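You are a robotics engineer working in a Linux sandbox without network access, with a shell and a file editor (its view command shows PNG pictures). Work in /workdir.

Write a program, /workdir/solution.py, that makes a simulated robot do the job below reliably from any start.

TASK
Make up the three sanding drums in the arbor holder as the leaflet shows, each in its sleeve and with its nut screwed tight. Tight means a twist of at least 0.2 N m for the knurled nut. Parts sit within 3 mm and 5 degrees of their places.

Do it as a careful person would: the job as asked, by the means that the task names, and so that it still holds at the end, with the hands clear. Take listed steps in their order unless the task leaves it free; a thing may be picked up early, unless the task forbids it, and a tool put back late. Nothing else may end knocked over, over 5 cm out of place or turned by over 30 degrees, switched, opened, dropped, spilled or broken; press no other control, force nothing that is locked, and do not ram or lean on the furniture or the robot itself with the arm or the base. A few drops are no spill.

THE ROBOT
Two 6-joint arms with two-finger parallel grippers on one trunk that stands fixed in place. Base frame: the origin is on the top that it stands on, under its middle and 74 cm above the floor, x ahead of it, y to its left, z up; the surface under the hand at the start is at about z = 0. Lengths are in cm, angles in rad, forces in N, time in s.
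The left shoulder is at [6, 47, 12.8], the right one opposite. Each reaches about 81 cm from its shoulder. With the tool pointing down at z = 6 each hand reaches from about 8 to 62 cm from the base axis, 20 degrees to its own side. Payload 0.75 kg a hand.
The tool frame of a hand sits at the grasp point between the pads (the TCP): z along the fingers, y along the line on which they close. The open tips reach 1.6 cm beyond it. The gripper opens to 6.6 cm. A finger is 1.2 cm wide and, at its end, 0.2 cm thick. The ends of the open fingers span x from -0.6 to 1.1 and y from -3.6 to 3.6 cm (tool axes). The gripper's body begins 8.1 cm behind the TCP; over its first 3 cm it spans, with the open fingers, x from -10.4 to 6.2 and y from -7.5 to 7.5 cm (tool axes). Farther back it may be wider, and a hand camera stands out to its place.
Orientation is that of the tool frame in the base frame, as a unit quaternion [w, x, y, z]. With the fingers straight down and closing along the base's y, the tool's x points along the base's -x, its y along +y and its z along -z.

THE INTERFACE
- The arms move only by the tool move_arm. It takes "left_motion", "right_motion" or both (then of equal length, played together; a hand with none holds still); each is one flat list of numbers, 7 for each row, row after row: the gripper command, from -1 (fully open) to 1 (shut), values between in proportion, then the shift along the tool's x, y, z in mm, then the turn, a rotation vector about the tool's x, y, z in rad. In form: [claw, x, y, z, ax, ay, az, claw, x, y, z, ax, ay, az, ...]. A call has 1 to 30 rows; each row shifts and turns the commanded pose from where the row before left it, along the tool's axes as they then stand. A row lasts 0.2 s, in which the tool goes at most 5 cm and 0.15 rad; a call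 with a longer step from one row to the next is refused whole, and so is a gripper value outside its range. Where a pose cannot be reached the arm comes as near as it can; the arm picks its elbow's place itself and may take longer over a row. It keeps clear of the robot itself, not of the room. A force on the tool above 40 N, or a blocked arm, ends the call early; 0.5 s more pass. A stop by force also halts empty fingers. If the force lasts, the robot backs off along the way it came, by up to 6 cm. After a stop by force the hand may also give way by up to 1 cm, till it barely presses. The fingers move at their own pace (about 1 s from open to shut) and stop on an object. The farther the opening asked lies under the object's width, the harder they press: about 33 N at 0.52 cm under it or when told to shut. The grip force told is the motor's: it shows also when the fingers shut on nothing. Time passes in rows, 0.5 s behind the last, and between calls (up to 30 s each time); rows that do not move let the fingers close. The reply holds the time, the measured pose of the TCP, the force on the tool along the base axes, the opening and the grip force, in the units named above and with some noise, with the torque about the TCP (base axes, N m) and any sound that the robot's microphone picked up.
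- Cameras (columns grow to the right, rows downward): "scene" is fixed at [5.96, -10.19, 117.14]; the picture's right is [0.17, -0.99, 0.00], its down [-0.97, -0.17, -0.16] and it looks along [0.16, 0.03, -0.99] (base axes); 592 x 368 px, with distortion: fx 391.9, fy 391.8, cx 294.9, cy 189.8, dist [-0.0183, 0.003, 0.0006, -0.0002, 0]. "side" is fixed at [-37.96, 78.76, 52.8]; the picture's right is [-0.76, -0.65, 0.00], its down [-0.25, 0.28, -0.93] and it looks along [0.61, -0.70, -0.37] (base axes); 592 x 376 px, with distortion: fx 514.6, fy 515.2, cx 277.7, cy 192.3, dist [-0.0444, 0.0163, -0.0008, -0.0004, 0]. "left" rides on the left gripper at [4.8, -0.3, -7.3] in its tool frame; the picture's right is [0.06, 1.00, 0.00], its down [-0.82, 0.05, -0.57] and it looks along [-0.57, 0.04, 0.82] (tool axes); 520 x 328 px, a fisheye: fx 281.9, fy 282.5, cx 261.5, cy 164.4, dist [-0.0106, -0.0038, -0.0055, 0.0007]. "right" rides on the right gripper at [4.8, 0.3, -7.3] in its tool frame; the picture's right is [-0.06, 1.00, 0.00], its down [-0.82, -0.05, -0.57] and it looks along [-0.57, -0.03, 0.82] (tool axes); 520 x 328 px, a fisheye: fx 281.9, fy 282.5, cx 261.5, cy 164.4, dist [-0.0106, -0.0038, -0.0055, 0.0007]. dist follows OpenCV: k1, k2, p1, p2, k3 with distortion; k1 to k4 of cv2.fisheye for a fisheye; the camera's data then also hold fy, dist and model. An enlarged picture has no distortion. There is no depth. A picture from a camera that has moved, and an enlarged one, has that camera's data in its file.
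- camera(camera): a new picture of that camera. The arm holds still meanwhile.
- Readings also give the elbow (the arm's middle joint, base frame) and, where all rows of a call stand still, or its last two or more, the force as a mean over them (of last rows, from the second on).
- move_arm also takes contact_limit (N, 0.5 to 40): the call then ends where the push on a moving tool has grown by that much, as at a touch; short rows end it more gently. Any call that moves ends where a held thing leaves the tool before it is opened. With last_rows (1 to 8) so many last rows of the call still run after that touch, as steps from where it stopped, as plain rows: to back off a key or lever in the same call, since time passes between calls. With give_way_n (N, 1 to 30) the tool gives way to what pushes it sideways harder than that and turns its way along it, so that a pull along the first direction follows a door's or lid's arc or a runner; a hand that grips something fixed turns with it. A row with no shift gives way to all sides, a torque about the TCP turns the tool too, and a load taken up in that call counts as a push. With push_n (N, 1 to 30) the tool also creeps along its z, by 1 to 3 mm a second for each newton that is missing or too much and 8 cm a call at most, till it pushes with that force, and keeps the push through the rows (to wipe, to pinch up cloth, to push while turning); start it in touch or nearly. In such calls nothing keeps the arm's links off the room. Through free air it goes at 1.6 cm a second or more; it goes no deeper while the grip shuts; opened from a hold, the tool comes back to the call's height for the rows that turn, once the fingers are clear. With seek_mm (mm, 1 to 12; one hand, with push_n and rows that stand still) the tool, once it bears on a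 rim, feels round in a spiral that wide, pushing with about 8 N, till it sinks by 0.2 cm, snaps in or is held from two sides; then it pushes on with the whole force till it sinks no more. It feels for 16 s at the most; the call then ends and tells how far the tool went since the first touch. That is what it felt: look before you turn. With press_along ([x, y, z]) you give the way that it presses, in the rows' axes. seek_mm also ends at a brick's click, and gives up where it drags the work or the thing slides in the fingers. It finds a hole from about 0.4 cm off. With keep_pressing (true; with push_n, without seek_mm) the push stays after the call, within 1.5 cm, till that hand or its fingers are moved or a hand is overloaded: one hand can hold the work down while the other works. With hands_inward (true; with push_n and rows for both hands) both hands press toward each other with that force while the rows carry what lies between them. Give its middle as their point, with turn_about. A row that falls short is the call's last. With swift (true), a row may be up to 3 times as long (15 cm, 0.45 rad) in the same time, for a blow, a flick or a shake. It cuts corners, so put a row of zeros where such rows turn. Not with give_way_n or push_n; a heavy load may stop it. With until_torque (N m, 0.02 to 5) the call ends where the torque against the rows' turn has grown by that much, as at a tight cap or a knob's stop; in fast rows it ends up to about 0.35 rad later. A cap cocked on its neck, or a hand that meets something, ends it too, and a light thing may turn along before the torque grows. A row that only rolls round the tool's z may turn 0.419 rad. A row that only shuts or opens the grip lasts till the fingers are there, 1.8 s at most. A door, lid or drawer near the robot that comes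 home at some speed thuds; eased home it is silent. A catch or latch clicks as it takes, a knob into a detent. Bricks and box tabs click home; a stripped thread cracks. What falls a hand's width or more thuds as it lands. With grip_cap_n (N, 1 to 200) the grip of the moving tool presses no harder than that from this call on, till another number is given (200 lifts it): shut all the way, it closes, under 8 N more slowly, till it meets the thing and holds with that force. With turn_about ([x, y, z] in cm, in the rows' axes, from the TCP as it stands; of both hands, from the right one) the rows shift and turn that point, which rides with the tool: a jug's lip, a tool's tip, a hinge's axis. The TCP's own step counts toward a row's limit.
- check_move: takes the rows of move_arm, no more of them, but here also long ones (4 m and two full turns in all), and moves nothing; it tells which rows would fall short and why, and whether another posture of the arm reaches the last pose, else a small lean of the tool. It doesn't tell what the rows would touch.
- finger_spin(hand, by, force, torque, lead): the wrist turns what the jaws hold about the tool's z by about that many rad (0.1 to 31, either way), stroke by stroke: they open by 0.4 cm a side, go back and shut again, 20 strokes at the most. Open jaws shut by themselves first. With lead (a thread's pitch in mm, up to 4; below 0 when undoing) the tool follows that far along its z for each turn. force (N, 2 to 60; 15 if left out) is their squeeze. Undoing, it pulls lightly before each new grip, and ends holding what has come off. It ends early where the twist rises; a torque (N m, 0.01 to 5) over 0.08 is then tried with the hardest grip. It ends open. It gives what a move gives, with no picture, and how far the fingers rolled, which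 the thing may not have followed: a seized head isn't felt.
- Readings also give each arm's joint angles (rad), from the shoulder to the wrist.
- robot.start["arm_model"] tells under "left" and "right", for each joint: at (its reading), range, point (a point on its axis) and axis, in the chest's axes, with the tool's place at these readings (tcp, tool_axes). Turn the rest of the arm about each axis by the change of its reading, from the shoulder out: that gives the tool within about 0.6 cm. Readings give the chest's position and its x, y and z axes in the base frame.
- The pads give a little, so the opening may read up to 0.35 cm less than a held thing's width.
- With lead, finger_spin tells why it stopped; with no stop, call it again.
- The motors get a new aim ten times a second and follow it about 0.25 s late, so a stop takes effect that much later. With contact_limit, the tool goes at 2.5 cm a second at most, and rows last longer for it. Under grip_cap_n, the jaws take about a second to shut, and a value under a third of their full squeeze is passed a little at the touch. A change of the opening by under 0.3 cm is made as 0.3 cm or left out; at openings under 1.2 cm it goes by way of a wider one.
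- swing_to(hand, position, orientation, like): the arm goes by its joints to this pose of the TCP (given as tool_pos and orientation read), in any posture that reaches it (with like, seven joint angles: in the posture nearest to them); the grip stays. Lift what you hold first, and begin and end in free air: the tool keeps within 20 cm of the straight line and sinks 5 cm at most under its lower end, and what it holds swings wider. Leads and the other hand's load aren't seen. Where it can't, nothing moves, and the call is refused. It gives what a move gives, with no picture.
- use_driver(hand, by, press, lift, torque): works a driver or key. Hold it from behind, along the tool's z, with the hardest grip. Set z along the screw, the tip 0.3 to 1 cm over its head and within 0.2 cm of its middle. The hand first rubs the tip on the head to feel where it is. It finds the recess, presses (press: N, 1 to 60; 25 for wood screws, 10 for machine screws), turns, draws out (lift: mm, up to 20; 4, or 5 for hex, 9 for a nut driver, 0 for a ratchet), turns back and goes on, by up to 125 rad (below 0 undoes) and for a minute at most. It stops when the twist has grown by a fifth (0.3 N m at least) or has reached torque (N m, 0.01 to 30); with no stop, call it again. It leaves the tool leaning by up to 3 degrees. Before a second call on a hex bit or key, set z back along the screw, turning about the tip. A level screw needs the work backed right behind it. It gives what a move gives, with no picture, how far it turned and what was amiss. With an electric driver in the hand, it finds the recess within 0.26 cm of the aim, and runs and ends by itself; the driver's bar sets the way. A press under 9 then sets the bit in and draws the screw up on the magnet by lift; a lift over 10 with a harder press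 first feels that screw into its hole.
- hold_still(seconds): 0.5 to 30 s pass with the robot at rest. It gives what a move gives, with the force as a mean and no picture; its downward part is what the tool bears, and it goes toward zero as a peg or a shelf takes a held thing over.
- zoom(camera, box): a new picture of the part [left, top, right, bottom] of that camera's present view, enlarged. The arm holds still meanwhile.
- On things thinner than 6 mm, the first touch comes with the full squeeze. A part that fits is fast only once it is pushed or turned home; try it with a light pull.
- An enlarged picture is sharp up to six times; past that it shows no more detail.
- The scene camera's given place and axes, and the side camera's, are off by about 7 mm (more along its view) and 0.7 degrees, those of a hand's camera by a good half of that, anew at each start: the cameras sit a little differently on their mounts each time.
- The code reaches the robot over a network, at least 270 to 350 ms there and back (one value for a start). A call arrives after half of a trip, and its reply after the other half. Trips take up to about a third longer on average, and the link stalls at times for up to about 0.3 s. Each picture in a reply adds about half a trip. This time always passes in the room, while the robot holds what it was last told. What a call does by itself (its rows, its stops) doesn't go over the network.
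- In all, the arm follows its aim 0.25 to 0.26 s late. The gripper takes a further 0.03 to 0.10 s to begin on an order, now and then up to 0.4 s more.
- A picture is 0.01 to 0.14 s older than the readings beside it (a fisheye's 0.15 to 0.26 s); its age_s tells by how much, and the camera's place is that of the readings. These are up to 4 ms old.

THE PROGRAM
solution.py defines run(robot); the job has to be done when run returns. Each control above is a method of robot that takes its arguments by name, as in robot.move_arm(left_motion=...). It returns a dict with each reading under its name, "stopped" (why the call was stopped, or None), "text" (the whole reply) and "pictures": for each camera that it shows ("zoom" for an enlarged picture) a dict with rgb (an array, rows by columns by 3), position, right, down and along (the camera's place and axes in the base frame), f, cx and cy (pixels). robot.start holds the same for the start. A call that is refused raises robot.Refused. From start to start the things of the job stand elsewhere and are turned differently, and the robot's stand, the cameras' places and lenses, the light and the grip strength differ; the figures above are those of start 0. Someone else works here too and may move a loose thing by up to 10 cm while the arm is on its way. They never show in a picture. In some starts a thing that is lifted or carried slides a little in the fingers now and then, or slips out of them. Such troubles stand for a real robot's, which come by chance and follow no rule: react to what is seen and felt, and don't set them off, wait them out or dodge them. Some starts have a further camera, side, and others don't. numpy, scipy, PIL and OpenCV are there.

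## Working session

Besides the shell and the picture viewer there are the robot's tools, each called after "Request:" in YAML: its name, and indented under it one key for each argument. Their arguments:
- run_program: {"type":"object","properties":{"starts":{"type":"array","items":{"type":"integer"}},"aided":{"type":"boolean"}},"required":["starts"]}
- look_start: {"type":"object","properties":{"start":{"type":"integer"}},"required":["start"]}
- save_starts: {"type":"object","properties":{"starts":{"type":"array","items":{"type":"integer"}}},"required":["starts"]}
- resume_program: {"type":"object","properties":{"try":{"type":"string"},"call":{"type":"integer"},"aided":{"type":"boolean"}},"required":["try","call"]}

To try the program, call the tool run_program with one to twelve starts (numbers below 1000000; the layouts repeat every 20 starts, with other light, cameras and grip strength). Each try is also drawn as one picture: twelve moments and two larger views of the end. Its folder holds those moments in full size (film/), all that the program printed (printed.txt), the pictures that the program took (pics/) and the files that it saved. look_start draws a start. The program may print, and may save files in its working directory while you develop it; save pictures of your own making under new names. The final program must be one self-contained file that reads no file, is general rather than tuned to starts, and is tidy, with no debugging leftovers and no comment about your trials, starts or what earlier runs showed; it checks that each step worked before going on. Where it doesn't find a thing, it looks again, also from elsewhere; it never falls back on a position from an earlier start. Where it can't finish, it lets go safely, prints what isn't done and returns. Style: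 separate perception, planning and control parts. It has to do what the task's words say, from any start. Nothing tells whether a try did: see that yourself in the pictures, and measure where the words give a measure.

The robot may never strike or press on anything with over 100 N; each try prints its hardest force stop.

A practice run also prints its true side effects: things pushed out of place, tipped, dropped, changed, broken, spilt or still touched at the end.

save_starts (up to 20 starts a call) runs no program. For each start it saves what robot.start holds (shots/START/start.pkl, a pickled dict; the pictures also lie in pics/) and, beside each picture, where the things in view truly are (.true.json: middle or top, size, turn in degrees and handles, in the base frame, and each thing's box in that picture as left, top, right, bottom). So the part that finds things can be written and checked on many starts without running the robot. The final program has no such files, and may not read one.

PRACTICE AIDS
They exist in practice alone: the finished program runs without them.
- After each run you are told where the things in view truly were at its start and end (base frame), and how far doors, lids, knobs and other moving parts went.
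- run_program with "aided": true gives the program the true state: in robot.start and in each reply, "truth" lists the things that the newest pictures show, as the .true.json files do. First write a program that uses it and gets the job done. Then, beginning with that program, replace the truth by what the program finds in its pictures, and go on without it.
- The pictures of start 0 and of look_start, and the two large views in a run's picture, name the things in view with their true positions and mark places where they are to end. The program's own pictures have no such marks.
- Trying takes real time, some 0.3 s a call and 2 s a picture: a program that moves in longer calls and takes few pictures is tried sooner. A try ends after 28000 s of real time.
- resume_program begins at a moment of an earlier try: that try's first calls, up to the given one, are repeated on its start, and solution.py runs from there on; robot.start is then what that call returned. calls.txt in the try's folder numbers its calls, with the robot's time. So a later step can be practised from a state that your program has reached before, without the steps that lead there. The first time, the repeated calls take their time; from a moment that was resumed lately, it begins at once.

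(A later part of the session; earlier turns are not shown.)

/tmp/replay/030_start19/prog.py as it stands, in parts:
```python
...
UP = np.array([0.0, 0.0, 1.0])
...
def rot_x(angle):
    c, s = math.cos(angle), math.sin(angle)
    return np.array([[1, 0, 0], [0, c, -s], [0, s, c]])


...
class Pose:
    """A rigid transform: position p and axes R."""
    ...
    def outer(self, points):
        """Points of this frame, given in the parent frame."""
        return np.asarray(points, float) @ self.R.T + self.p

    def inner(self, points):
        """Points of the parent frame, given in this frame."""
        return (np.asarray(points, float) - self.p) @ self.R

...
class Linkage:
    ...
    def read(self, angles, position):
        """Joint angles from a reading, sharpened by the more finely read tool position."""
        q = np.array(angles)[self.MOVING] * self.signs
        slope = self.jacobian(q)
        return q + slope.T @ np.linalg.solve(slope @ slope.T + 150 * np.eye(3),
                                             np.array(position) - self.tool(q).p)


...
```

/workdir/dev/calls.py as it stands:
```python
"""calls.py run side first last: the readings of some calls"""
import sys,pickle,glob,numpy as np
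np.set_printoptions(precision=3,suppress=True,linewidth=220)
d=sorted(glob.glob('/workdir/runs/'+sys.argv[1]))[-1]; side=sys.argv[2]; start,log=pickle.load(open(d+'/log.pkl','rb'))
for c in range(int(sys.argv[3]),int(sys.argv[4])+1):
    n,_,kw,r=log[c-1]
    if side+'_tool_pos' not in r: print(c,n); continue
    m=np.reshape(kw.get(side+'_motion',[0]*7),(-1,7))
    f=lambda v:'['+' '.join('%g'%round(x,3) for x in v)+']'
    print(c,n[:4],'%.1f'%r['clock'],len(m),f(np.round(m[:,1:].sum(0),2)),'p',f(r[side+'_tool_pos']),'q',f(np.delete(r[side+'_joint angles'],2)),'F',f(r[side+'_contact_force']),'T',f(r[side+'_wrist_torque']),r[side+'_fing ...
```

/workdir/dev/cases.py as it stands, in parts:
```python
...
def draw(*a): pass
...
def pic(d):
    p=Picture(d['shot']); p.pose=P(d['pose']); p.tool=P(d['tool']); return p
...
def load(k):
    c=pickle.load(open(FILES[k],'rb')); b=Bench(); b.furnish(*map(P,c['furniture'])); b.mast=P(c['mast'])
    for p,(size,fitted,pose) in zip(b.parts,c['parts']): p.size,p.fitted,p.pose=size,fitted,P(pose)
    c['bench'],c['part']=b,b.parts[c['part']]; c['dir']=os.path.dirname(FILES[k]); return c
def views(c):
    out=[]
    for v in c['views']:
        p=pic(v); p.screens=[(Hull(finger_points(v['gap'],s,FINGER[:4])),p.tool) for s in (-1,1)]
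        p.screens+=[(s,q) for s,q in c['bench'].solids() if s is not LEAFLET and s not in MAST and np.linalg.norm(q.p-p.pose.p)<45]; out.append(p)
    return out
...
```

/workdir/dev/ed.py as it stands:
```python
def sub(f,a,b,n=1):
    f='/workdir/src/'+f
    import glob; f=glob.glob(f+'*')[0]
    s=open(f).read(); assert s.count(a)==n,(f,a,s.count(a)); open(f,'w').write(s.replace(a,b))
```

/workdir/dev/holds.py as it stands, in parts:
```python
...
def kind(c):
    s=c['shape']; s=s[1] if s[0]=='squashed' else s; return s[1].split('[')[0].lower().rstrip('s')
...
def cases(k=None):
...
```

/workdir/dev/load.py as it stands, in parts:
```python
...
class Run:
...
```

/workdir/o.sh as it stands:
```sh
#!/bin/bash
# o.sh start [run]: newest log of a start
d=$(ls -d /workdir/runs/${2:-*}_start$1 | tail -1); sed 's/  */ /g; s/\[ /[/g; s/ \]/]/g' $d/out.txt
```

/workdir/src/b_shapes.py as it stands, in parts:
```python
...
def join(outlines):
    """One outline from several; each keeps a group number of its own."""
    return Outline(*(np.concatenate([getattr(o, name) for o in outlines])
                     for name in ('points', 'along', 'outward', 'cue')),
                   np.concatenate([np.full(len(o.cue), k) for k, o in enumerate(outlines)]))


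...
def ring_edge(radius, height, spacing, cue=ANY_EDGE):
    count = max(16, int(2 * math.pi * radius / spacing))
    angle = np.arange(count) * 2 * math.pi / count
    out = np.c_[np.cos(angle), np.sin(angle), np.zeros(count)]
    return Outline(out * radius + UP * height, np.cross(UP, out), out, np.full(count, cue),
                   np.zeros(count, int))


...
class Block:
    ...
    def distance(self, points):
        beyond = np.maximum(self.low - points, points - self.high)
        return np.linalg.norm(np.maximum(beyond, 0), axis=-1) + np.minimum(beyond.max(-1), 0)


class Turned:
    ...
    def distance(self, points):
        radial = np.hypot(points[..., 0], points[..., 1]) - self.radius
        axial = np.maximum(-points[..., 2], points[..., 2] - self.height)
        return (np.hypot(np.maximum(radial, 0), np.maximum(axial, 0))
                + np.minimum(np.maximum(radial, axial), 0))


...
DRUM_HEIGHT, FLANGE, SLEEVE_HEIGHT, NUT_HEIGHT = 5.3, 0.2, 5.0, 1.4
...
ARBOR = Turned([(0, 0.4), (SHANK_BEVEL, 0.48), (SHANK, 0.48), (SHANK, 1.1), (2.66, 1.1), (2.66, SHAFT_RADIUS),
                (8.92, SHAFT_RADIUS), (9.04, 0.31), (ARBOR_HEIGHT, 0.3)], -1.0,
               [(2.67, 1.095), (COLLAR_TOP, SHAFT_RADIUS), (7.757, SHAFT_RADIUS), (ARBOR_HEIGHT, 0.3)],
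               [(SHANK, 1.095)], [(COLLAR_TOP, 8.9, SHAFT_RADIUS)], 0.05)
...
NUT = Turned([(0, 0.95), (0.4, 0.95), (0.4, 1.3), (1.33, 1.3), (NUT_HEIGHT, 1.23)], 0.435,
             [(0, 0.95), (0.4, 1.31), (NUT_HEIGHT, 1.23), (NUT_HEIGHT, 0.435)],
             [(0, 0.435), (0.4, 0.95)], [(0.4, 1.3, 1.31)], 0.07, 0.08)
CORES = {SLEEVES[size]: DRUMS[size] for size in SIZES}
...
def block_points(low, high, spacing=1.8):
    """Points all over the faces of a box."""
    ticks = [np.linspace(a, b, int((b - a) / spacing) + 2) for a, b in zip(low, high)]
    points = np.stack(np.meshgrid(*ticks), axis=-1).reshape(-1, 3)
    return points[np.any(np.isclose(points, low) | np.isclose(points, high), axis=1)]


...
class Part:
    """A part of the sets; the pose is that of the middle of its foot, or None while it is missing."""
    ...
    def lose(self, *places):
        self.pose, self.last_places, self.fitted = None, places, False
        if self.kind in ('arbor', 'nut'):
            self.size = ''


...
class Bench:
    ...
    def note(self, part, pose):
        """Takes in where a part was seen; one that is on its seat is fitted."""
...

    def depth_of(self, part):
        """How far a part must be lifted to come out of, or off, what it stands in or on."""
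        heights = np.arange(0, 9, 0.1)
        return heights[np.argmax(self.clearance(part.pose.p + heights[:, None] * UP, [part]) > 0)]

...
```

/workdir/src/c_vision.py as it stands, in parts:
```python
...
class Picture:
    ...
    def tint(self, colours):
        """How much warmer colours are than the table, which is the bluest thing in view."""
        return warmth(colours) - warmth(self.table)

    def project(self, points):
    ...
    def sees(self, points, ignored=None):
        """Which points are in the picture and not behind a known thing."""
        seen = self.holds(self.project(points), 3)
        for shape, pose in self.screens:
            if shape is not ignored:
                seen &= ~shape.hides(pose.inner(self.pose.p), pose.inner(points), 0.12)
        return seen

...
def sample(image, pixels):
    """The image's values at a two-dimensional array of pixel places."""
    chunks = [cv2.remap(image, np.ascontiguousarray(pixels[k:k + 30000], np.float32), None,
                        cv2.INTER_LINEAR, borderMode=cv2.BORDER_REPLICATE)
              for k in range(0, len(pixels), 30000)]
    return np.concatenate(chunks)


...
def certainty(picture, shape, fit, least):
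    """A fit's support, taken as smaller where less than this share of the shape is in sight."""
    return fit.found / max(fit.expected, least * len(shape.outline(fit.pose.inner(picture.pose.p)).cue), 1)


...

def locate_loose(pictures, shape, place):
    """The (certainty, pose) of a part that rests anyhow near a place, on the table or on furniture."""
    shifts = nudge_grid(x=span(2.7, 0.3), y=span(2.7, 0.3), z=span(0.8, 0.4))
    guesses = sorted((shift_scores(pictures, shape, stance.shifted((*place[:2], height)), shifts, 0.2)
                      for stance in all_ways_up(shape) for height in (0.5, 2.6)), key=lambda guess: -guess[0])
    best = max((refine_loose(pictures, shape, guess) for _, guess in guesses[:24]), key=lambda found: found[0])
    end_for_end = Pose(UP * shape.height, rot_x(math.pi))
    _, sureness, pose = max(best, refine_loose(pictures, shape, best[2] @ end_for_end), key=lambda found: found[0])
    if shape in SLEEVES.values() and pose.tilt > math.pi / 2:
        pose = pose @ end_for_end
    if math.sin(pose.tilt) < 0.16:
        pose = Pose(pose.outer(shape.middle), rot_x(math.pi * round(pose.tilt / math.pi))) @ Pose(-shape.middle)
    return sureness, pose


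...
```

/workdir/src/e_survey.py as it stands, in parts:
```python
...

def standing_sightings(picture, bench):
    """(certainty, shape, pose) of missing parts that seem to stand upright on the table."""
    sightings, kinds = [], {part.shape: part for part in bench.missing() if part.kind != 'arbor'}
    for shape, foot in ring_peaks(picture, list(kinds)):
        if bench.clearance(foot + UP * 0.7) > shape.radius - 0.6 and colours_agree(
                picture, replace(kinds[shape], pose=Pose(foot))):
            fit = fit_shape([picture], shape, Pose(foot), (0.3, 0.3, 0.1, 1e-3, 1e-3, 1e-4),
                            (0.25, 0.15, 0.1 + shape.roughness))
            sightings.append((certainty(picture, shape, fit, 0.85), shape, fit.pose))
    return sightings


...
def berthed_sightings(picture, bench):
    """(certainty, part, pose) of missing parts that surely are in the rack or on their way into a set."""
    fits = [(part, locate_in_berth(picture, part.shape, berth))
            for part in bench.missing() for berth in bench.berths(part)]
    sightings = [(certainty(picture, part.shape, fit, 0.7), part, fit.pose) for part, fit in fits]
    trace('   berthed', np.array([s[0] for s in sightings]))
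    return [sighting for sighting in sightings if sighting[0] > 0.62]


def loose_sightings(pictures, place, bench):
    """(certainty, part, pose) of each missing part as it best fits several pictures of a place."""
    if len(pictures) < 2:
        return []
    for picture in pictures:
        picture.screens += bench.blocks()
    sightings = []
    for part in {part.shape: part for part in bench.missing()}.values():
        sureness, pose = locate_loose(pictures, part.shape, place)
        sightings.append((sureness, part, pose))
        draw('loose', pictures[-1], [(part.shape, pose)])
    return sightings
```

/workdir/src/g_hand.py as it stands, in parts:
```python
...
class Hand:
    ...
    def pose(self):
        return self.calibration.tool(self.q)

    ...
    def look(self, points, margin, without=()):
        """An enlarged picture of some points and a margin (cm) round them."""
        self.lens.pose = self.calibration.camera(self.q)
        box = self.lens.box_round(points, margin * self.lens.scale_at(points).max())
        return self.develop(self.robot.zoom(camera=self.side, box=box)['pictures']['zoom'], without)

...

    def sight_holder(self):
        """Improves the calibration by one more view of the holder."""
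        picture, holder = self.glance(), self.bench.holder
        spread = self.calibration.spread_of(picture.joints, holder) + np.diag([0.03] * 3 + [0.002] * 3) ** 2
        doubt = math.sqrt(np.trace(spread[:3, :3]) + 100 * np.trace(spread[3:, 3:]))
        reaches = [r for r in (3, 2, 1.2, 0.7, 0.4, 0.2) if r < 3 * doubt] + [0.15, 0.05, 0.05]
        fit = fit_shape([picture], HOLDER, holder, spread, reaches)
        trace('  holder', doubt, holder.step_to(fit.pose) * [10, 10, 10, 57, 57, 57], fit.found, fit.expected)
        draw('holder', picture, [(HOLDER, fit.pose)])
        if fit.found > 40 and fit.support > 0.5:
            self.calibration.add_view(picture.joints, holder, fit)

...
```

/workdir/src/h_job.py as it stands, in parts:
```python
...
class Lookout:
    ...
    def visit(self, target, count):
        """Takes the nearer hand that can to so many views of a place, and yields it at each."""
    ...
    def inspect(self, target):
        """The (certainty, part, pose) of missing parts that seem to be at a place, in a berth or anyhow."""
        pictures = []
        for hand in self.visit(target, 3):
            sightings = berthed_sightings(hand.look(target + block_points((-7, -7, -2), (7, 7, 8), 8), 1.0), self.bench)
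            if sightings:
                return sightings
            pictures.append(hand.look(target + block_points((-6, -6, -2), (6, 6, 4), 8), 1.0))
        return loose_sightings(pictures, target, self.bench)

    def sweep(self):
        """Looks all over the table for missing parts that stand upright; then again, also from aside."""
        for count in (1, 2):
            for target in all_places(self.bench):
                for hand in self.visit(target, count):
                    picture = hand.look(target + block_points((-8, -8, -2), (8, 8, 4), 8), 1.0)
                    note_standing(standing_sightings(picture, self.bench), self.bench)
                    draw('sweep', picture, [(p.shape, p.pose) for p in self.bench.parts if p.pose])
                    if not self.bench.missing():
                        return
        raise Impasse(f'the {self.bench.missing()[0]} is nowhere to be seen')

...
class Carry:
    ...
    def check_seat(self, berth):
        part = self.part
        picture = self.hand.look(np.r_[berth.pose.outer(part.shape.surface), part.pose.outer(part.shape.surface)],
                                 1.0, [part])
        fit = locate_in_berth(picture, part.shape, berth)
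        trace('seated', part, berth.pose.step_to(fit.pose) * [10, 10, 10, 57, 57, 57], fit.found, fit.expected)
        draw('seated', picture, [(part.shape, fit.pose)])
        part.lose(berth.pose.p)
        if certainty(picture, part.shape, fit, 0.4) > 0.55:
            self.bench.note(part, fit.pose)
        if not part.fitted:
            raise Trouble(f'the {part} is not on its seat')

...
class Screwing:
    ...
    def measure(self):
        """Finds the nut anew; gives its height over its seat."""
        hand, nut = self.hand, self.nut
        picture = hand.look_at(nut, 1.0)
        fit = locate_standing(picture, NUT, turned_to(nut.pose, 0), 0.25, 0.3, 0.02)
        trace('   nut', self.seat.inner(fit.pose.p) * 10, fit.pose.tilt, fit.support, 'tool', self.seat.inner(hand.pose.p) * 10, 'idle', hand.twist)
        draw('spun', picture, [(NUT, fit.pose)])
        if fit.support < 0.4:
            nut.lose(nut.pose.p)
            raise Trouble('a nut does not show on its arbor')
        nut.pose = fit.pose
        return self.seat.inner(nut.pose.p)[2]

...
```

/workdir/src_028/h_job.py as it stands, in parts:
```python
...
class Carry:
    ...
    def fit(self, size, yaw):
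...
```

```bash
cd /workdir && cat dev/drops.py | head -30; grep -l "held thing left" runs/0{1,2}[0-9]_*/out.txt runs/030_*/out.txt runs/033_*/out.txt 2>/dev/null | while read f; do grep -B12 "held thing left" $f | grep "=====\|gap\|held thing\|lower\|hold\|INJECT" | tail -3 | sed 's/  */ /g' | cut -c1-110 | tr '\n' '|'; echo " <- $f"; done | cut -c1-380 | head -20
```

```text
"""natural drops in logged runs: what fell, from how high"""
import glob,pickle,re,sys,os
for d in sorted(glob.glob('/workdir/runs/0*')):
    if os.path.basename(d)[:3] in sys.argv[1:] or not os.path.exists(d+'/out.txt'): continue
    cur=''; n=0; ev=[]
    for l in open(d+'/out.txt'):
        if '=====' in l and 'tighten' not in l: cur=' '.join(l.split('=====')[1].split()[:2]); n+=1
        if 'held thing left' in l: ev.append((int(l[1:].split()[0]),cur,'left' if 'left hand' in l else 'right'))
    if ev:
        start,log=pickle.load(open(d+'/log.pkl','rb'))
        print(os.path.basename(d),n,[(c,w,log[c-1][3][s+'_tool_pos'],log[c-1][3][s+'_finger_gap']) for c,w,s in ev])
[628 945s] roll -0.925 lag 0.013 T 0.070 F [-1.3 -1.6 0.1] gap 2.500 [-0.93 -0.91 16.34]|[629 947s] roll 0.904 lag 0.015 T 0.160 F [0.3 0.1 2.4] gap 2.500 [-3.05 -0.65 16.28]|[630 950s] STOPPED move_arm stopped in row 5 (right hand): the held thing left the tool; the commanded pose is| <- runs/018_start1/out.txt
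[747 1113s] roll 1.751 twist 0.130 F [ 8.6 -3.7 0. ] gap 2.020 [-1.16 0.07 1.61]|[748 1114s] roll 1.805 twist -0.070 F [10.6 -4.4 -0.5] gap 1.950 [-1.21 0.07 1.61]|[749 1116s] STOPPED move_arm stopped in row 1 (left hand): the held thing left the tool; the commanded pose is| <- runs/023_start9/out.txt
[2310 2942s] X held q6 -154 T -0.120 F [1.4 1.6 7.2] gap 2.450 arbor 26 rel 84 drum 214 [0.18 0.04 2.01] |[2311 2943s] X pushed x [-0.6 0. 0. ] q6 -154 T 0.060 F [ 3.9 5.9 -0.4] gap 2.450 arbor 27 rel 84 drum 214 [0.|[2321 2954s] STOPPED move_arm stopped in row 1 (right hand): the held thing left the tool; the commanded pose | <- runs/025_start3/out.txt
[738 1144s] roll -1.840 twist 0.140 F [ 9.8 -7.9 -0.5] gap 2.350 [ 1.26 -0.19 2.07]|[739 1145s] roll -1.738 twist 0.013 F [10.1 -1.9 -0.9] gap 1.700 [ 1.64 -0.3 2.14]|[740 1146s] STOPPED move_arm stopped in row 1 (left hand): the held thing left the tool; the commanded pose is| <- runs/026_start10/out.txt
[691 1017s] roll -1.944 twist 0.207 F [ 1. 7.3 -4.7] gap 2.440 [ 1.06 -0.13 2.09]|[692 1018s] roll -1.840 twist 0.120 F [-1.8 4.5 -4.3] gap 2.240 [ 1.19 -0.29 2.12]|[693 1019s] STOPPED move_arm stopped in row 1 (right hand): the held thing left the tool; the commanded pose i| <- runs/026_start11/out.txt
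[716 1117s] roll -1.943 twist 0.155 F [ 9. -8.6 -0.4] gap 2.430 [ 1.11 -0.17 2.17]|[717 1118s] roll -1.834 twist 0.026 F [ 7.3 -4.3 0.6] gap 2.190 [ 1.21 -0.25 2.21]|[718 1120s] STOPPED move_arm stopped in row 1 (left hand): the held thing left the tool; the commanded pose is| <- runs/026_start12/out.txt
[1102 1659s] roll -1.941 twist 0.104 F [ 2.9 10.1 -0.5] gap 2.330 [ 1.15 -0.27 2.04]|[1103 1660s] roll -1.840 twist -0.000 F [-1.6 10.1 1.1] gap 1.520 [ 1.63 -0.29 2.1 ]|[1104 1661s] STOPPED move_arm stopped in row 1 (right hand): the held thing left the tool; the commanded pose | <- runs/026_start13/out.txt
[762 1216s] roll -2.037 twist 0.055 F [ 7.9 -3.2 0.7] gap 2.240 [ 1.21 -0.23 2.12]|[763 1218s] roll -1.939 twist 0.057 F [11.8 -7.3 -0.1] gap 2.210 [ 1.31 -0.24 2.12]|[764 1219s] STOPPED move_arm stopped in row 1 (left hand): the held thing left the tool; the commanded pose is| <- runs/026_start14/out.txt
[915 1323s] roll -2.046 twist 0.024 F [1.8 9.7 0.2] gap 2.380 [ 1.11 -0.14 2.15]|[916 1324s] roll -1.950 twist 0.143 F [ 3.3 12. 0.9] gap 2.340 [ 1.22 -0.18 2.13]|[917 1326s] STOPPED move_arm stopped in row 1 (right hand): the held thing left the tool; the commanded pose i| <- runs/026_start4/out.txt
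[1079 1502s] roll -2.129 twist 0.092 F [ 5.5 -1.6 0. ] gap 2.410 [ 1.13 -0.32 2.01]|[1080 1503s] roll -2.030 twist 0.105 F [ 8. -5.8 -0.5] gap 2.380 [ 1.16 -0.36 2.02]|[1081 1504s] STOPPED move_arm stopped in row 1 (left hand): the held thing left the tool; the commanded pose i| <- runs/026_start6/out.txt
[835 1267s] roll -1.854 twist 0.175 F [ 0.8 11. -0.1] gap 2.400 [ 1.15 -0.27 1.94]|[836 1268s] roll -1.742 twist 0.041 F [-0.3 13. -0.7] gap 2.100 [ 1.28 -0.43 1.96]|[837 1270s] STOPPED move_arm stopped in row 1 (right hand): the held thing left the tool; the commanded pose i| <- runs/026_start7/out.txt
[692 1001s] roll -1.831 twist 0.013 F [ 8.5 -1.3 -4.3] gap 2.210 [ 1.23 -0.47 2.14]|[693 1002s] roll -1.730 twist -0.274 F [10. -3.1 -4.5] gap 1.980 [ 1.46 -0.49 2.14]|[694 1003s] STOPPED move_arm stopped in row 1 (left hand): the held thing left the tool; the commanded pose is| <- runs/026_start8/out.txt
[357 605s] gap 4.140 width 4.294|[359 607s] hold medium sleeve [-0.08 0.33 -0.26 -0.1 -0.18 0. ] 278 315 gap 4.140|[360 610s] STOPPED move_arm stopped in row 6 (right hand): the held thing left the tool; the commanded pose is| <- runs/028_start15/out.txt
[112 217s] gap 0.680 width 0.800|[114 220s] hold arbor [ 0.28 -0.37 0.8 -0.26 -0.26 0. ] 273 299 gap 0.680|[115 223s] STOPPED move_arm stopped in row 4 (left hand): the held thing left the tool; the commanded pose is | <- runs/028_start42/out.txt
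[672 1017s] STOPPED move_arm stopped in row 4 (right hand): the held thing left the tool; the commanded pose i|[672 1017s] roll -1.155 twist -0.017 F [-0.7 -1.4 -0.5] gap 0.000 [ 2.13 -0.55 1.59]|[686 1038s] STOPPED move_arm stopped in row 4 (right hand): the held thing left the tool; the commanded pose i| <- runs/029_start41/out.txt
[168 309s] gap 4.700 width 5.000|[170 311s] hold large drum [ 0.2 -0.29 0.19 -0.22 -0.01 -0. ] 429 485 0.885 gap 4.700|[171 316s] STOPPED move_arm stopped in row 11 (left hand): the held thing left the tool; the commanded pose is| <- runs/030_start16/out.txt
[267 472s] lower [ -1.57 -0.8 -54.72] F [0.4 0.9 0.9]|[268 473s] lower [ -1.69 -0.96 -63.23] F [1.2 0.8 0. ]|[269 475s] STOPPED move_arm stopped in row 1 (right hand): the held thing left the tool; the commanded pose is| <- runs/030_start41/out.txt
[404 647s] hold nut [ -2.93 0.93 -3.95 0.15 -15.73 0. ] 73 178 0.410 gap 2.180|[405 647s] hold nut [ 0.11 1.59 -29.31 0.15 -6.69 0. ] 129 215 0.600 gap 2.180|[406 650s] STOPPED move_arm stopped in row 1 (left hand): the held thing left the tool; the commanded pose is | <- runs/030_start49/out.txt
[770 1186s] gap 2.460 width 2.600|[772 1189s] hold nut [-0.17 0.2 -0.86 -0.02 0.37 0. ] 160 164 0.976 gap 2.460|[773 1192s] STOPPED move_arm stopped in row 5 (right hand): the held thing left the tool; the commanded pose i| <- runs/030_start51/out.txt
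[245 377s] gap 4.750 width 5.000|[247 379s] hold large drum [-0.1 0.38 -0.51 -0.04 0.08 0. ] 416 501 0.830 gap 4.750|[248 382s] STOPPED move_arm stopped in row 5 (left hand): the held thing left the tool; the commanded pose is | <- runs/033_start4/out.txt
```

```bash
cd /workdir && PYTHONPATH=dev python3 - <<'EOF'
from ed import sub
sub('e_', '''def standing_sightings(''', '''def shows_its_colour(picture, part, pose):
    """Whether an upright part has its own colour on top, which tells it from the set that it goes on."""
    if part.kind == 'arbor' or pose.tilt > 0.3:
        return True
    radius, low, high = {'drum': (part.shape.radius - 0.65, -1.0, 0.22), 'sleeve': (part.shape.radius - 0.1, 0.22, 2.0),
                         'nut': (0.8, 0.38, 2.0)}[part.kind]
    points = pose.outer(ring_edge(radius, part.shape.height, 0.1).points)
    pixels = picture.project(points[picture.sees(points, CORES.get(part.shape))])
    return len(pixels) > 4 and low < np.percentile(picture.tint(sample(picture.colours, pixels[:, None])), 25) < high


def standing_sightings(''')
sub('e_', """    return [sighting for sighting in sightings if sighting[0] > 0.62]
""", """    return [(sureness, part, pose) for sureness, part, pose in sightings
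            if sureness > (0.7 if part.kind == 'arbor' else 0.62) and shows_its_colour(picture, part, pose)]
""")
sub('e_', """        sureness, pose = locate_loose(pictures, part.shape, place)
        sightings.append((sureness, part, pose))
        draw('loose', pictures[-1], [(part.shape, pose)])
""", """        sureness, pose = locate_loose(pictures, part.shape, place, bench.levels(place))
        draw('loose', pictures[-1], [(part.shape, pose)])
        if any(shows_its_colour(picture, part, pose) for picture in pictures):
            sightings.append((sureness, part, pose))
""")
sub('c_', '''def locate_loose(pictures, shape, place):
    """The (certainty, pose) of a part that rests anyhow near a place, on the table or on furniture."""''',
'''def locate_loose(pictures, shape, place, levels):
    """The (certainty, pose) of a part that rests anyhow near a place, at about one of these heights."""''')
sub('c_', "for height in (0.5, 2.6))", "for height in levels)")
sub('b_', '''    def depth_of(self, part):''', '''    def levels(self, place):
        """About how high a part may rest near a place: on the table, on a block, or on top of a set."""
        blocks = [2.6 for block, pose in self.blocks() if block.distance(pose.inner(place)) < 6]
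        tops = [part.pose.p[2] + DRUM_HEIGHT for part in self.parts
                if part.fitted and part.kind == 'drum' and np.linalg.norm((part.pose.p - place)[:2]) < 3]
        return [0.5, *blocks[:1], *tops]

    def depth_of(self, part):''')
sub('h_', """        pictures = []
        for hand in self.visit(target, 3):
            sightings = berthed_sightings(hand.look(target + block_points((-7, -7, -2), (7, 7, 8), 8), 1.0), self.bench)
            if sightings:
                return sightings
            pictures.append(hand.look(target + block_points((-6, -6, -2), (6, 6, 4), 8), 1.0))
""", """        pictures, top = [], max(4.0, *self.bench.levels(target))
        for hand in self.visit(target, 3):
            sightings = berthed_sightings(hand.look_round(target, 7, 8), self.bench)
            if sightings:
                return sightings
            pictures.append(hand.look_round(target, 6, top))
""")
sub('h_', """                    picture = hand.look(target + block_points((-8, -8, -2), (8, 8, 4), 8), 1.0)
""", """                    picture = hand.look_round(target, 8, 4)
""")
sub('g_', '''    def sight_holder(self):''', '''    def look_round(self, place, reach, height):
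        """An enlarged picture of the table within reach of a place, and up to a height over it."""
        return self.look(place + block_points((-reach, -reach, -place[2]), (reach, reach, height), 8), 1.0)

    def sight_holder(self):''')
sub('h_', """        if certainty(picture, part.shape, fit, 0.4) > 0.55:
            self.bench.note(part, fit.pose)
""", """        if certainty(picture, part.shape, fit, 0.4) > 0.55 and shows_its_colour(picture, part, fit.pose):
            self.bench.note(part, fit.pose)
""")
sub('h_', """        if fit.support < 0.4:
            nut.lose(""", """        if fit.support < 0.4 or not shows_its_colour(picture, nut, fit.pose):
            nut.lose(""")
EOF
cat > dev/t42.py <<'EOF'
exec(open('/workdir/dev/cases.py').read())
for k in range(71):
    if not os.path.exists('/tmp/loose_%d.pkl'%k): continue
    s,p,R=pickle.load(open('/tmp/loose_%d.pkl'%k,'rb')); pose=Pose(p,R); c=load(k); part=c['part']
    if part.kind=='sleeve' and pose.tilt>1.6: pose=pose@Pose(UP*5,rot_x(math.pi))
    if s>0.5 and pose.tilt<0.3 and part.kind!='arbor': print(k,part.kind[0],''.join('ny'[int(shows_its_colour(v,part,pose))] for v in views(c)),end=' | ')
EOF
python3 dev/t42.py; echo
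cat > dev/t43.py <<'EOF'
exec(open('/workdir/dev/load.py').read())
import os
bad=n=0; lo=[]
for d in sorted(glob.glob('/workdir/runs/030_*')):
    R=Run(os.path.basename(d))
    for v in [v for v in R.views if v['name']=='spun'][::2]:
        p=R.pic(v); pose=p.items[0]; p.screens+=[(ARBOR,Pose((*pose.p[:2],0.76)))]
        n+=1
        if not shows_its_colour(p,Part('nut','',NUT),pose): bad+=1; print(d,v['call'])
print(n,bad)
EOF
python3 dev/t43.py | tail; ./o.sh 5 033 | sed -n '/^\[38[0-9] /,/TROUBLE/p' | grep -v settle | cut -c1-170 | tail -9
```

```text
4 n yyy | 6 d yyy | 7 d yyy | 9 s yyy | 10 s yyy | 11 n yyy | 17 s yyy | 18 n yyy | 21 d yyy | 22 s yyy | 23 n yyy | 24 n yyy | 28 s yyy | 29 s yyy | 30 n yyy | 35 s yyy | 36 n yyy | 37 n yyy | 42 n yyy | 49 n yyy | 51 d yyy | 52 d yyy | 54 s yyy | 55 n yyy | 56 s yyy | 59 n yyy | 62 s yyy | 63 s yyy | 64 n yyy | 68 d yyy | 69 n yyy | 70 n yyy | 
319 0
[390 687s] hold medium sleeve [0.65 -0.23 -0.16 0.2 -0.18 -0.] 293 326 0.899 gap 4.220
[395 696s] lower [0.47 -4.27 16.04] F [-0.6 -1.6 0.4]
[396 697s] lower [-0.19 -1.34 14.25] F [-0.1 -1.2 0.8]
[397 698s] lower [-0.92 -0.63 11.59] F [-0.1 0.7 1.4]
[398 699s] lower [-1.2 -0.48 8.3] F [-0.5 -0.5 0.9]
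[399 700s] lower [-0.45 -1.09 5.15] F [0. 0.7 0.9]
[400 701s] lower [-0.86 -1.28 1.36] F [-1. -0.3 0.3]
[401 702s] lower [-0.82 -0.01 -0.45] F [-0.1 -1.3 7.7]
[401 702s] TROUBLE no clear way for the right arm
```

```bash
cd /workdir && ./o.sh 4 033 | awk -F'[][ ]' '$2>=342 && $2<=445' | grep -v "lower" | cut -c1-190 | head -50; ./o.sh 8 033 | awk -F'[][ ]' '$2>=218 && $2<=300' | grep "sight\|====" | cut -c1-170
```

```text
[342 519s] inspected [51.29 4.87 2.] 0.807 large drum <[53.44 7.58 2.75] tilt 86.8 yaw 170>
[342 519s] ===== small drum small left 0.200 0.412
[345 555s] sight small drum <[21.94 34.31 0.08] tilt 0.1 yaw -0> moved [-0.11 -0.05 0.09] 319 362
[346 557s] settle 1 [0.93 1.03 2.37]
[347 557s] sight small drum <[21.93 34.3 0.07] tilt 0.1 yaw -0> moved [-0.01 -0. -0.01] 315 354
[351 563s] settle 3 [-0.67 -0.16 0.69]
[352 566s] gap 2.240 width 2.500
[354 568s] hold small drum [-0.21 0.34 0.05 -0.09 -0.01 -0.] 243 274 0.887 gap 2.240
[356 573s] hold small drum [-0.04 -0. -0.01 -0. 0.05 -0.] 236 274 0.861 gap 2.240
[357 573s] holder 0.067 [-0.14 -0.04 0.06 0.01 -0.01 -0.02] 117 117
[358 575s] settle 1 [0.55 0.38 3.53]
[372 591s] hold small drum [-0.91 -0.11 0.24 -0.23 1.52 0.] 187 233 0.803 gap 2.420
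[372 591s] left 0.006
[376 597s] seated small drum [-0.42 -0.36 0.09 -0.08 -0.08 -0.] 274 314
[376 597s] ===== medium drum medium left 0.200 0.317
[379 602s] sight medium drum <[45. 1.9 -0.03] tilt 0.1 yaw 0> moved [0.1 0.01 -0.08] 397 469
[381 605s] settle 2 [-0.58 -1.07 0.43]
[382 605s] sight medium drum <[45. 1.93 -0.06] tilt 0.1 yaw -0> moved [0. 0.03 -0.03] 395 452
[384 608s] settle 1 [-0.43 -0.53 0.58]
[385 611s] gap 3.570 width 3.800
[387 613s] hold medium drum [-0.03 0.34 -2.68 -0.1 -0.24 -0.] 356 397 0.897 gap 3.550
[389 618s] hold medium drum [-0.02 -0.01 0. -0. 0.02 0.] 345 397 0.869 gap 3.550
[390 618s] holder 0.066 [0.07 0.06 -0. 0.02 -0. 0.01] 81 81
[392 621s] settle 2 [-1.19 -0.13 -0.37]
[406 636s] hold medium drum [-1.72 -0. -0.01 0.04 2.42 0.] 306 359 0.852 gap 3.710
[406 636s] left -0.014
[408 639s] STOPPED move_arm stopped in row 1 (left hand): the force on the tool passed its limit at 40 N (the readings are from after the stop); the commanded pose is now the measured one
[410 642s] seated medium drum [-0.64 -0.86 -0.14 -0.08 -0.13 0.] 377 440
[410 642s] ===== large drum <[10. 15. 0.] tilt 0.0 yaw -0> left -0.838 2.037
[414 650s] sight large drum <[53.46 7.58 2.71] tilt 86.7 yaw 170> moved [0.02 0. -0.05] 431 544
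[417 655s] sight large drum <[53.4 7.56 2.7] tilt 86.8 yaw 170> moved [-0.06 -0.02 -0.01] 354 431
[420 659s] settle 3 [-0.86 0.59 -2.69]
[421 659s] sight large drum <[53.41 7.57 2.71] tilt 86.8 yaw 170> moved [0. 0.01 0.01] 374 449
[428 669s] settle 6 [-0.37 0.05 -0.9]
[429 671s] gap 4.670 width 5.000
[431 673s] hold large drum [0.01 0.27 0.29 -0.09 -0.17 -0.] 270 315 0.857 gap 4.670
[434 685s] hold large drum [-0.05 0.1 0.05 0.11 0.06 -0.] 468 493 0.949 gap 4.670
[437 688s] settle 3 [-0.99 -0.39 -0.56]
[441 692s] hold large drum [-0.2 0.02 0.16 0.12 0.54 -0.] 456 493 0.925 gap 4.670
[441 692s] left 0.099
[218 390s] ===== arbor <[25.12 17.8 0.39] tilt 0.0 yaw -0> left -0.995 1.273
[223 436s] sight arbor <[11.38 -0.22 0.71] tilt 85.2 yaw 0> moved [0.05 -0.12 -0.61] 250 520
[226 444s] sight arbor <[9.49 -0.28 -0.69] tilt 84.3 yaw 1> moved [-1.89 -0.07 -1.4] 137 369
[254 483s] ===== arbor <[25.12 17.8 0.39] tilt 0.0 yaw -0> left -0.942 1.635
[259 530s] sight arbor <[11.38 -0.19 0.66] tilt 85.0 yaw 0> moved [0.06 -0.1 -0.67] 230 520
[262 537s] sight arbor <[10.73 0.05 0.85] tilt 85.9 yaw -2> moved [-0.65 0.24 0.19] 142 369
[290 576s] ===== arbor <[24.96 23.31 0.37] tilt 0.0 yaw -0> right 1.100 1.704
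[293 612s] sight arbor <[11.28 -0.04 0.96] tilt 85.5 yaw -1> moved [-0.04 0.07 -0.36] 308 526
[296 618s] sight arbor <[11.35 -0.09 0.82] tilt 84.7 yaw 1> moved [0.06 -0.06 -0.14] 221 449
[299 621s] sight arbor <[11.39 -0.1 1.03] tilt 84.5 yaw 0> moved [0.04 -0.01 0.21] 286 450
```

```bash
cd /workdir && python3 dev/calls.py 033_start4 left 401 410 | cut -c1-200; cat mont.py | head -20; ls runs/033_start8/ | grep "v2[129]" | tr '\n' ' '
```

```text
401 move 631.6 2 [1.45 -0.52 7.79 0 -0 0] p [38.01 3.99 8.69] q [0.949 0.557 1.244 -0.054 1.166 0] F [-0.8 0 0.8] T [0.04 0.09 0] 3.71 10.9 
402 move 632.8 2 [1.44 -0.52 7.79 0 -0 0] p [38.02 3.94 7.9] q [0.949 0.564 1.258 -0.054 1.143 0] F [-2.3 -0.5 2.9] T [0.07 0.11 0.03] 3.71 10.9 
403 move 633.9 1 [0.45 -0.16 2.43 0 -0 0] p [37.99 3.95 7.68] q [0.949 0.565 1.264 -0.054 1.136 0] F [-0.7 0.2 3.4] T [0.04 0.13 -0.02] 3.71 10.5 
404 move 635.0 1 [0.45 -0.16 2.43 0 -0 0] p [37.97 3.93 7.5] q [0.949 0.565 1.267 -0.054 1.131 0] F [-1.8 0.3 3.5] T [0.1 0.17 -0.05] 3.71 11.0 
405 move 636.0 1 [0.46 -0.16 2.43 0 -0 0] p [37.99 3.93 7.41] q [0.949 0.565 1.272 -0.054 1.124 0] F [-0.1 0.7 9.2] T [0.11 0.15 0.05] 3.71 11.2 
406 zoom
407 move 638.3 3 [-4.97 -2.58 -12.31 -0 -0.02 0] p [37.99 3.92 7.4] q [0.949 0.565 1.272 -0.054 1.122 0] F [2.2 -2.1 0.2] T [0.1 0.08 -0.02] 3.7 10.9 
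408 move 639.4 1 [0 0 0 0 0 0] p [37.71 3.56 7.47] q [0.956 0.565 1.271 -0.049 1.119 0] F [-0.9 0.9 -1] T [-0.02 -0.02 -0.04] 5.6 0.2 stopped in row 1 (left hand): the force 
409 move 642.2 10 [-14.83 3.83 -63.2 -0 -0.02 -0.01] p [37.98 3.87 12.64] q [0.951 0.527 1.159 -0.054 1.272 0.005] F [-0.3 -0.1 -2.6] T [-0.01 -0.01 -0.04] 5.62 0.1 
410 zoom
import sys
from PIL import Image
def mont(files, out, cols=2, scale=1.0):
    ims=[Image.open(f).convert('RGB') if isinstance(f,str) else f for f in files]
    w=max(i.width for i in ims); h=max(i.height for i in ims)
    rows=(len(ims)+cols-1)//cols
    M=Image.new('RGB',(w*cols,h*rows))
    for k,i in enumerate(ims): M.paste(i,((k%cols)*w,(k//cols)*h))
    if scale!=1: M=M.resize((int(M.width*scale),int(M.height*scale)),Image.LANCZOS)
    M.save(out)
if __name__=='__main__':
    mont(sys.argv[4:], sys.argv[1], int(sys.argv[2]), float(sys.argv[3]))
v218_050_loose.jpg v223_051_sight.jpg v226_052_sight.jpg v290_056_loose.jpg v293_057_sight.jpg v296_058_sight.jpg v299_059_sight.jpg 
```

```bash
cd /workdir && grep -c "passed its limit" runs/02[6-9]_*/out.txt runs/03*_*/out.txt | grep -v ":0"; for f in runs/031_start4 runs/031_start7; do grep -B3 "passed its limit" $f/out.txt | sed 's/  */ /g' | cut -c1-100 | grep -v "^--" | head -14; done; python3 mont.py /tmp/d.png 3 1 runs/033_start4/v406*.jpg runs/033_start4/v410*.jpg runs/033_start8/v218_050_loose.jpg runs/033_start8/v223_051_sight.jpg runs/033_start8/v226_052_sight.jpg runs/033_start8/v296_058_sight.jpg
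```

```text
runs/030_start51/out.txt:1
runs/031_start4/out.txt:3
runs/031_start7/out.txt:6
runs/033_start4/out.txt:1
[210 380s] sight arbor <[29.48 6.24 0.3 ] tilt 85.2 yaw -111> moved [ 0.02 0.39 -0.46] 310 449
[211 383s] settle 1 [-1.27 -0.68 0.92]
[212 383s] sight arbor <[29.54 6.24 0.06] tilt 85.4 yaw -112> moved [ 0.07 -0. -0.23] 293 450
[219 393s] STOPPED move_arm stopped in row 1 (left hand): the force on the tool passed its limit at 
[227 412s] sight arbor <[29.54 6.3 0.15] tilt 85.3 yaw -111> moved [ 0.07 0.52 -0.49] 349 448
[229 416s] settle 2 [-0.19 -0.67 1.08]
[230 416s] sight arbor <[29.55 6.29 -0.11] tilt 85.6 yaw -111> moved [ 0.01 -0. -0.25] 301 451
[236 426s] STOPPED move_arm stopped in row 1 (left hand): the force on the tool passed its limit at 
[244 445s] sight arbor <[29.72 6.56 -0.51] tilt 86.3 yaw -111> moved [ 0.14 1.2 -0.26] 343 448
[245 448s] settle 1 [-0.77 0.85 -1.66]
[246 448s] sight arbor <[29.6 6.39 -0.55] tilt 86.4 yaw -111> moved [-0.11 -0.17 -0.04] 357 450
[250 456s] STOPPED move_arm stopped in row 2 (left hand): the force on the tool passed its limit at 
[1775 3136s] sight arbor <[ 10.84 -11.54 0.73] tilt 84.4 yaw -55> moved [-0.12 -0.07 -0.41] 299 450
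[1777 3139s] settle 2 [ 0.18 -0.38 -0.28]
[1778 3139s] sight arbor <[ 10.81 -11.53 0.57] tilt 85.3 yaw -55> moved [-0.02 0.01 -0.16] 232 449
[1784 3148s] STOPPED move_arm stopped in row 1 (right hand): the force on the tool passed its limit 
[1934 3373s] sight arbor <[ 10.82 -11.51 0.57] tilt 84.5 yaw -55> moved [-0.02 0.04 -0.56] 307 449
[1935 3376s] settle 1 [ 0.73 -1.16 -0.59]
[1936 3376s] sight arbor <[ 10.8 -11.49 0.36] tilt 85.5 yaw -55> moved [-0.02 0.03 -0.21] 258 449
[1940 3383s] STOPPED move_arm stopped in row 1 (right hand): the force on the tool passed its limit 
[1948 3405s] sight arbor <[ 10.63 -11.34 -0.24] tilt 85.9 yaw -55> moved [-0.36 -0.01 -0.5 ] 351 451
[1950 3409s] settle 2 [ 0.8 -0.68 -1.65]
[1951 3409s] sight arbor <[ 10.65 -11.34 -0.26] tilt 86.4 yaw -55> moved [ 0.02 0.01 -0.02] 347 451
[1953 3414s] STOPPED move_arm stopped in row 1 (right hand): the force on the tool passed its limit 
[1989 3474s] sight arbor <[ 10.85 -11.55 0.76] tilt 84.3 yaw -55> moved [ 0. 0.01 -0.38] 275 449
[1990 3477s] settle 1 [ 0.81 -0.98 -0.67]
```

View /tmp/d.png

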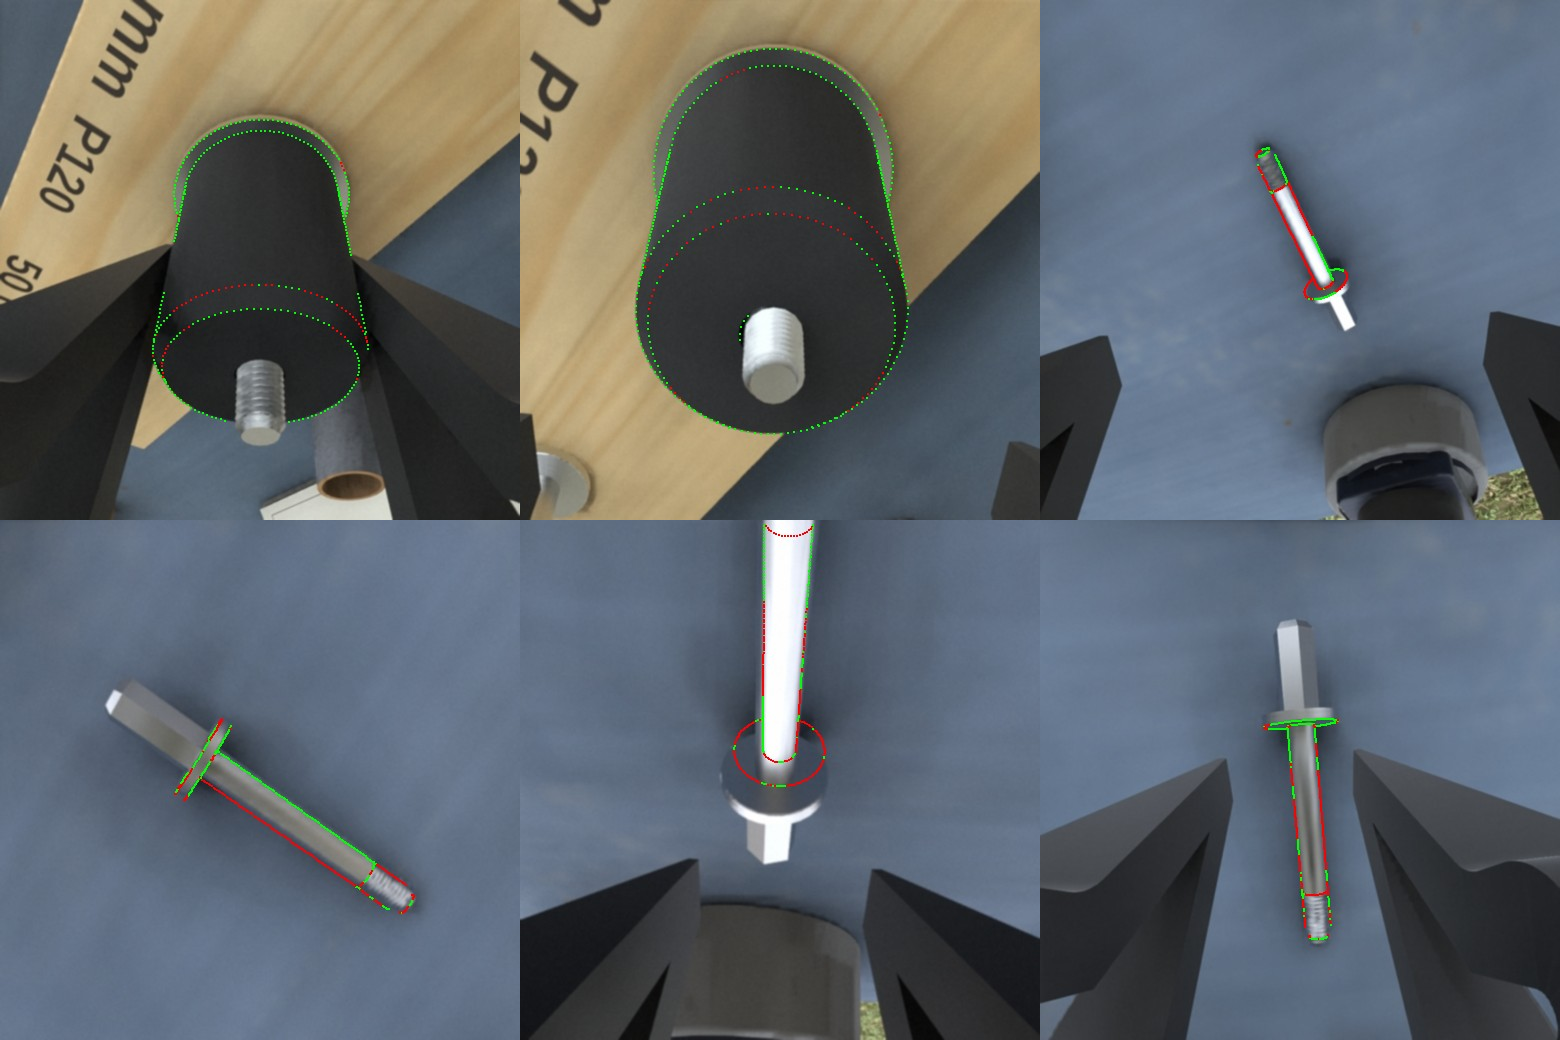

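```bash
cd /workdir && grep -B4 -A2 "passed its limit" runs/030_start51/out.txt | sed 's/  */ /g' | cut -c1-150; python3 - <<'EOF'
import pickle
s,log=pickle.load(open('/workdir/runs/033_start4/log.pkl','rb'))
print(log[407][2]); print(log[407][3]['text'][:900])
EOF
cat dev/replay.py
```

```text
[228 400s] lower [ 2.65 -2.44 -67.42] F [-0.2 -0.2 8.8]
[229 401s] lower [ 2.79 -2.61 -67.82] F [-0.9 1.8 9. ]
[230 401s] hold medium drum [-2.72 0.19 2.79 0.34 2.93 -0. ] 286 345 0.829 gap 3.740
[230 401s] left -0.009
[231 404s] STOPPED move_arm stopped in row 1 (left hand): the force on the tool passed its limit at 40 N (the readings are from after the stop); the c
[234 408s] seated medium drum [-0.21 -0.37 0.04 -0.07 0.04 -0. ] 374 414
[234 408s] ===== small drum small left 0.200 0.165
{'left_motion': [-0.696969696969697, 0.0, 0.0, 0.0, 0.0, 0.0, 0.0], 'grip_cap_n': 200}
clock: 639.4
left_tool_pos: [37.71, 3.56, 7.47]
left_orientation: [0.093, 0.465, 0.88, -0.023]
left_contact_force: [-0.9, 0.9, -1.0]
left_mean force: [1.88, -4.51, 0.05]
left_wrist_torque: [-0.02, -0.02, -0.04]
left_finger_gap: 5.6
left_grip_force: 0.2
left_joint angles: [0.956, 0.565, 0.0, 1.271, -0.049, 1.119, 0.0]
left_elbow: [18.21, 29.69, 34.89]
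right_tool_pos: [29.0, -61.09, 24.87]
right_orientation: [0.0, 0.271, 0.962, -0.001]
right_contact_force: [-0.1, 0.2, 0.1]
right_mean force: [-0.34, 0.32, 0.5]
right_wrist_torque: [0.01, 0.0, 0.0]
right_finger_gap: 2.78
right_grip_force: 0.0
right_joint angles: [-0.548, -0.293, 0.0, 1.812, -0.002, 1.625, 0.0]
right_elbow: [3.51, -45.41, 43.21]
left joints allow a turn about the tool's z of: [2.967, -2.967]
chest position: [0.0, -0.0, 12.8]
chest axes: [[1.0, 0.0, 0.0], [0.0, 1.0, 0.0], [0.0, 0.0, 1.0]]
stops so far: 1, the hardest at 40 N
st
"""replay.py RUN N [extra.py]: runs src offline against a logged run for N calls"""
import sys,os,subprocess,glob,tempfile
run,n=sys.argv[1],int(sys.argv[2])
text='\n'.join(open(f).read() for f in sorted(glob.glob('/workdir/'+os.environ.get('SRC','src')+'/*.py')))
text+="\nRESUME=(%r,%d)\n"%(run,n)
for f in sys.argv[3:]: text+='\n'+open(f).read()
text+='\n'+open('/workdir/dev/harness.py').read()
W='/tmp/replay/'+run; os.makedirs(W,exist_ok=True); os.chdir(W); open('prog.py','w').write(text)
sys.path.insert(0,W); import prog
class Fake:
    start=None
    class Refused(Exception): pass
    def __getattr__(s,k): raise SystemError('live call '+k)
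prog.run(Fake())
```

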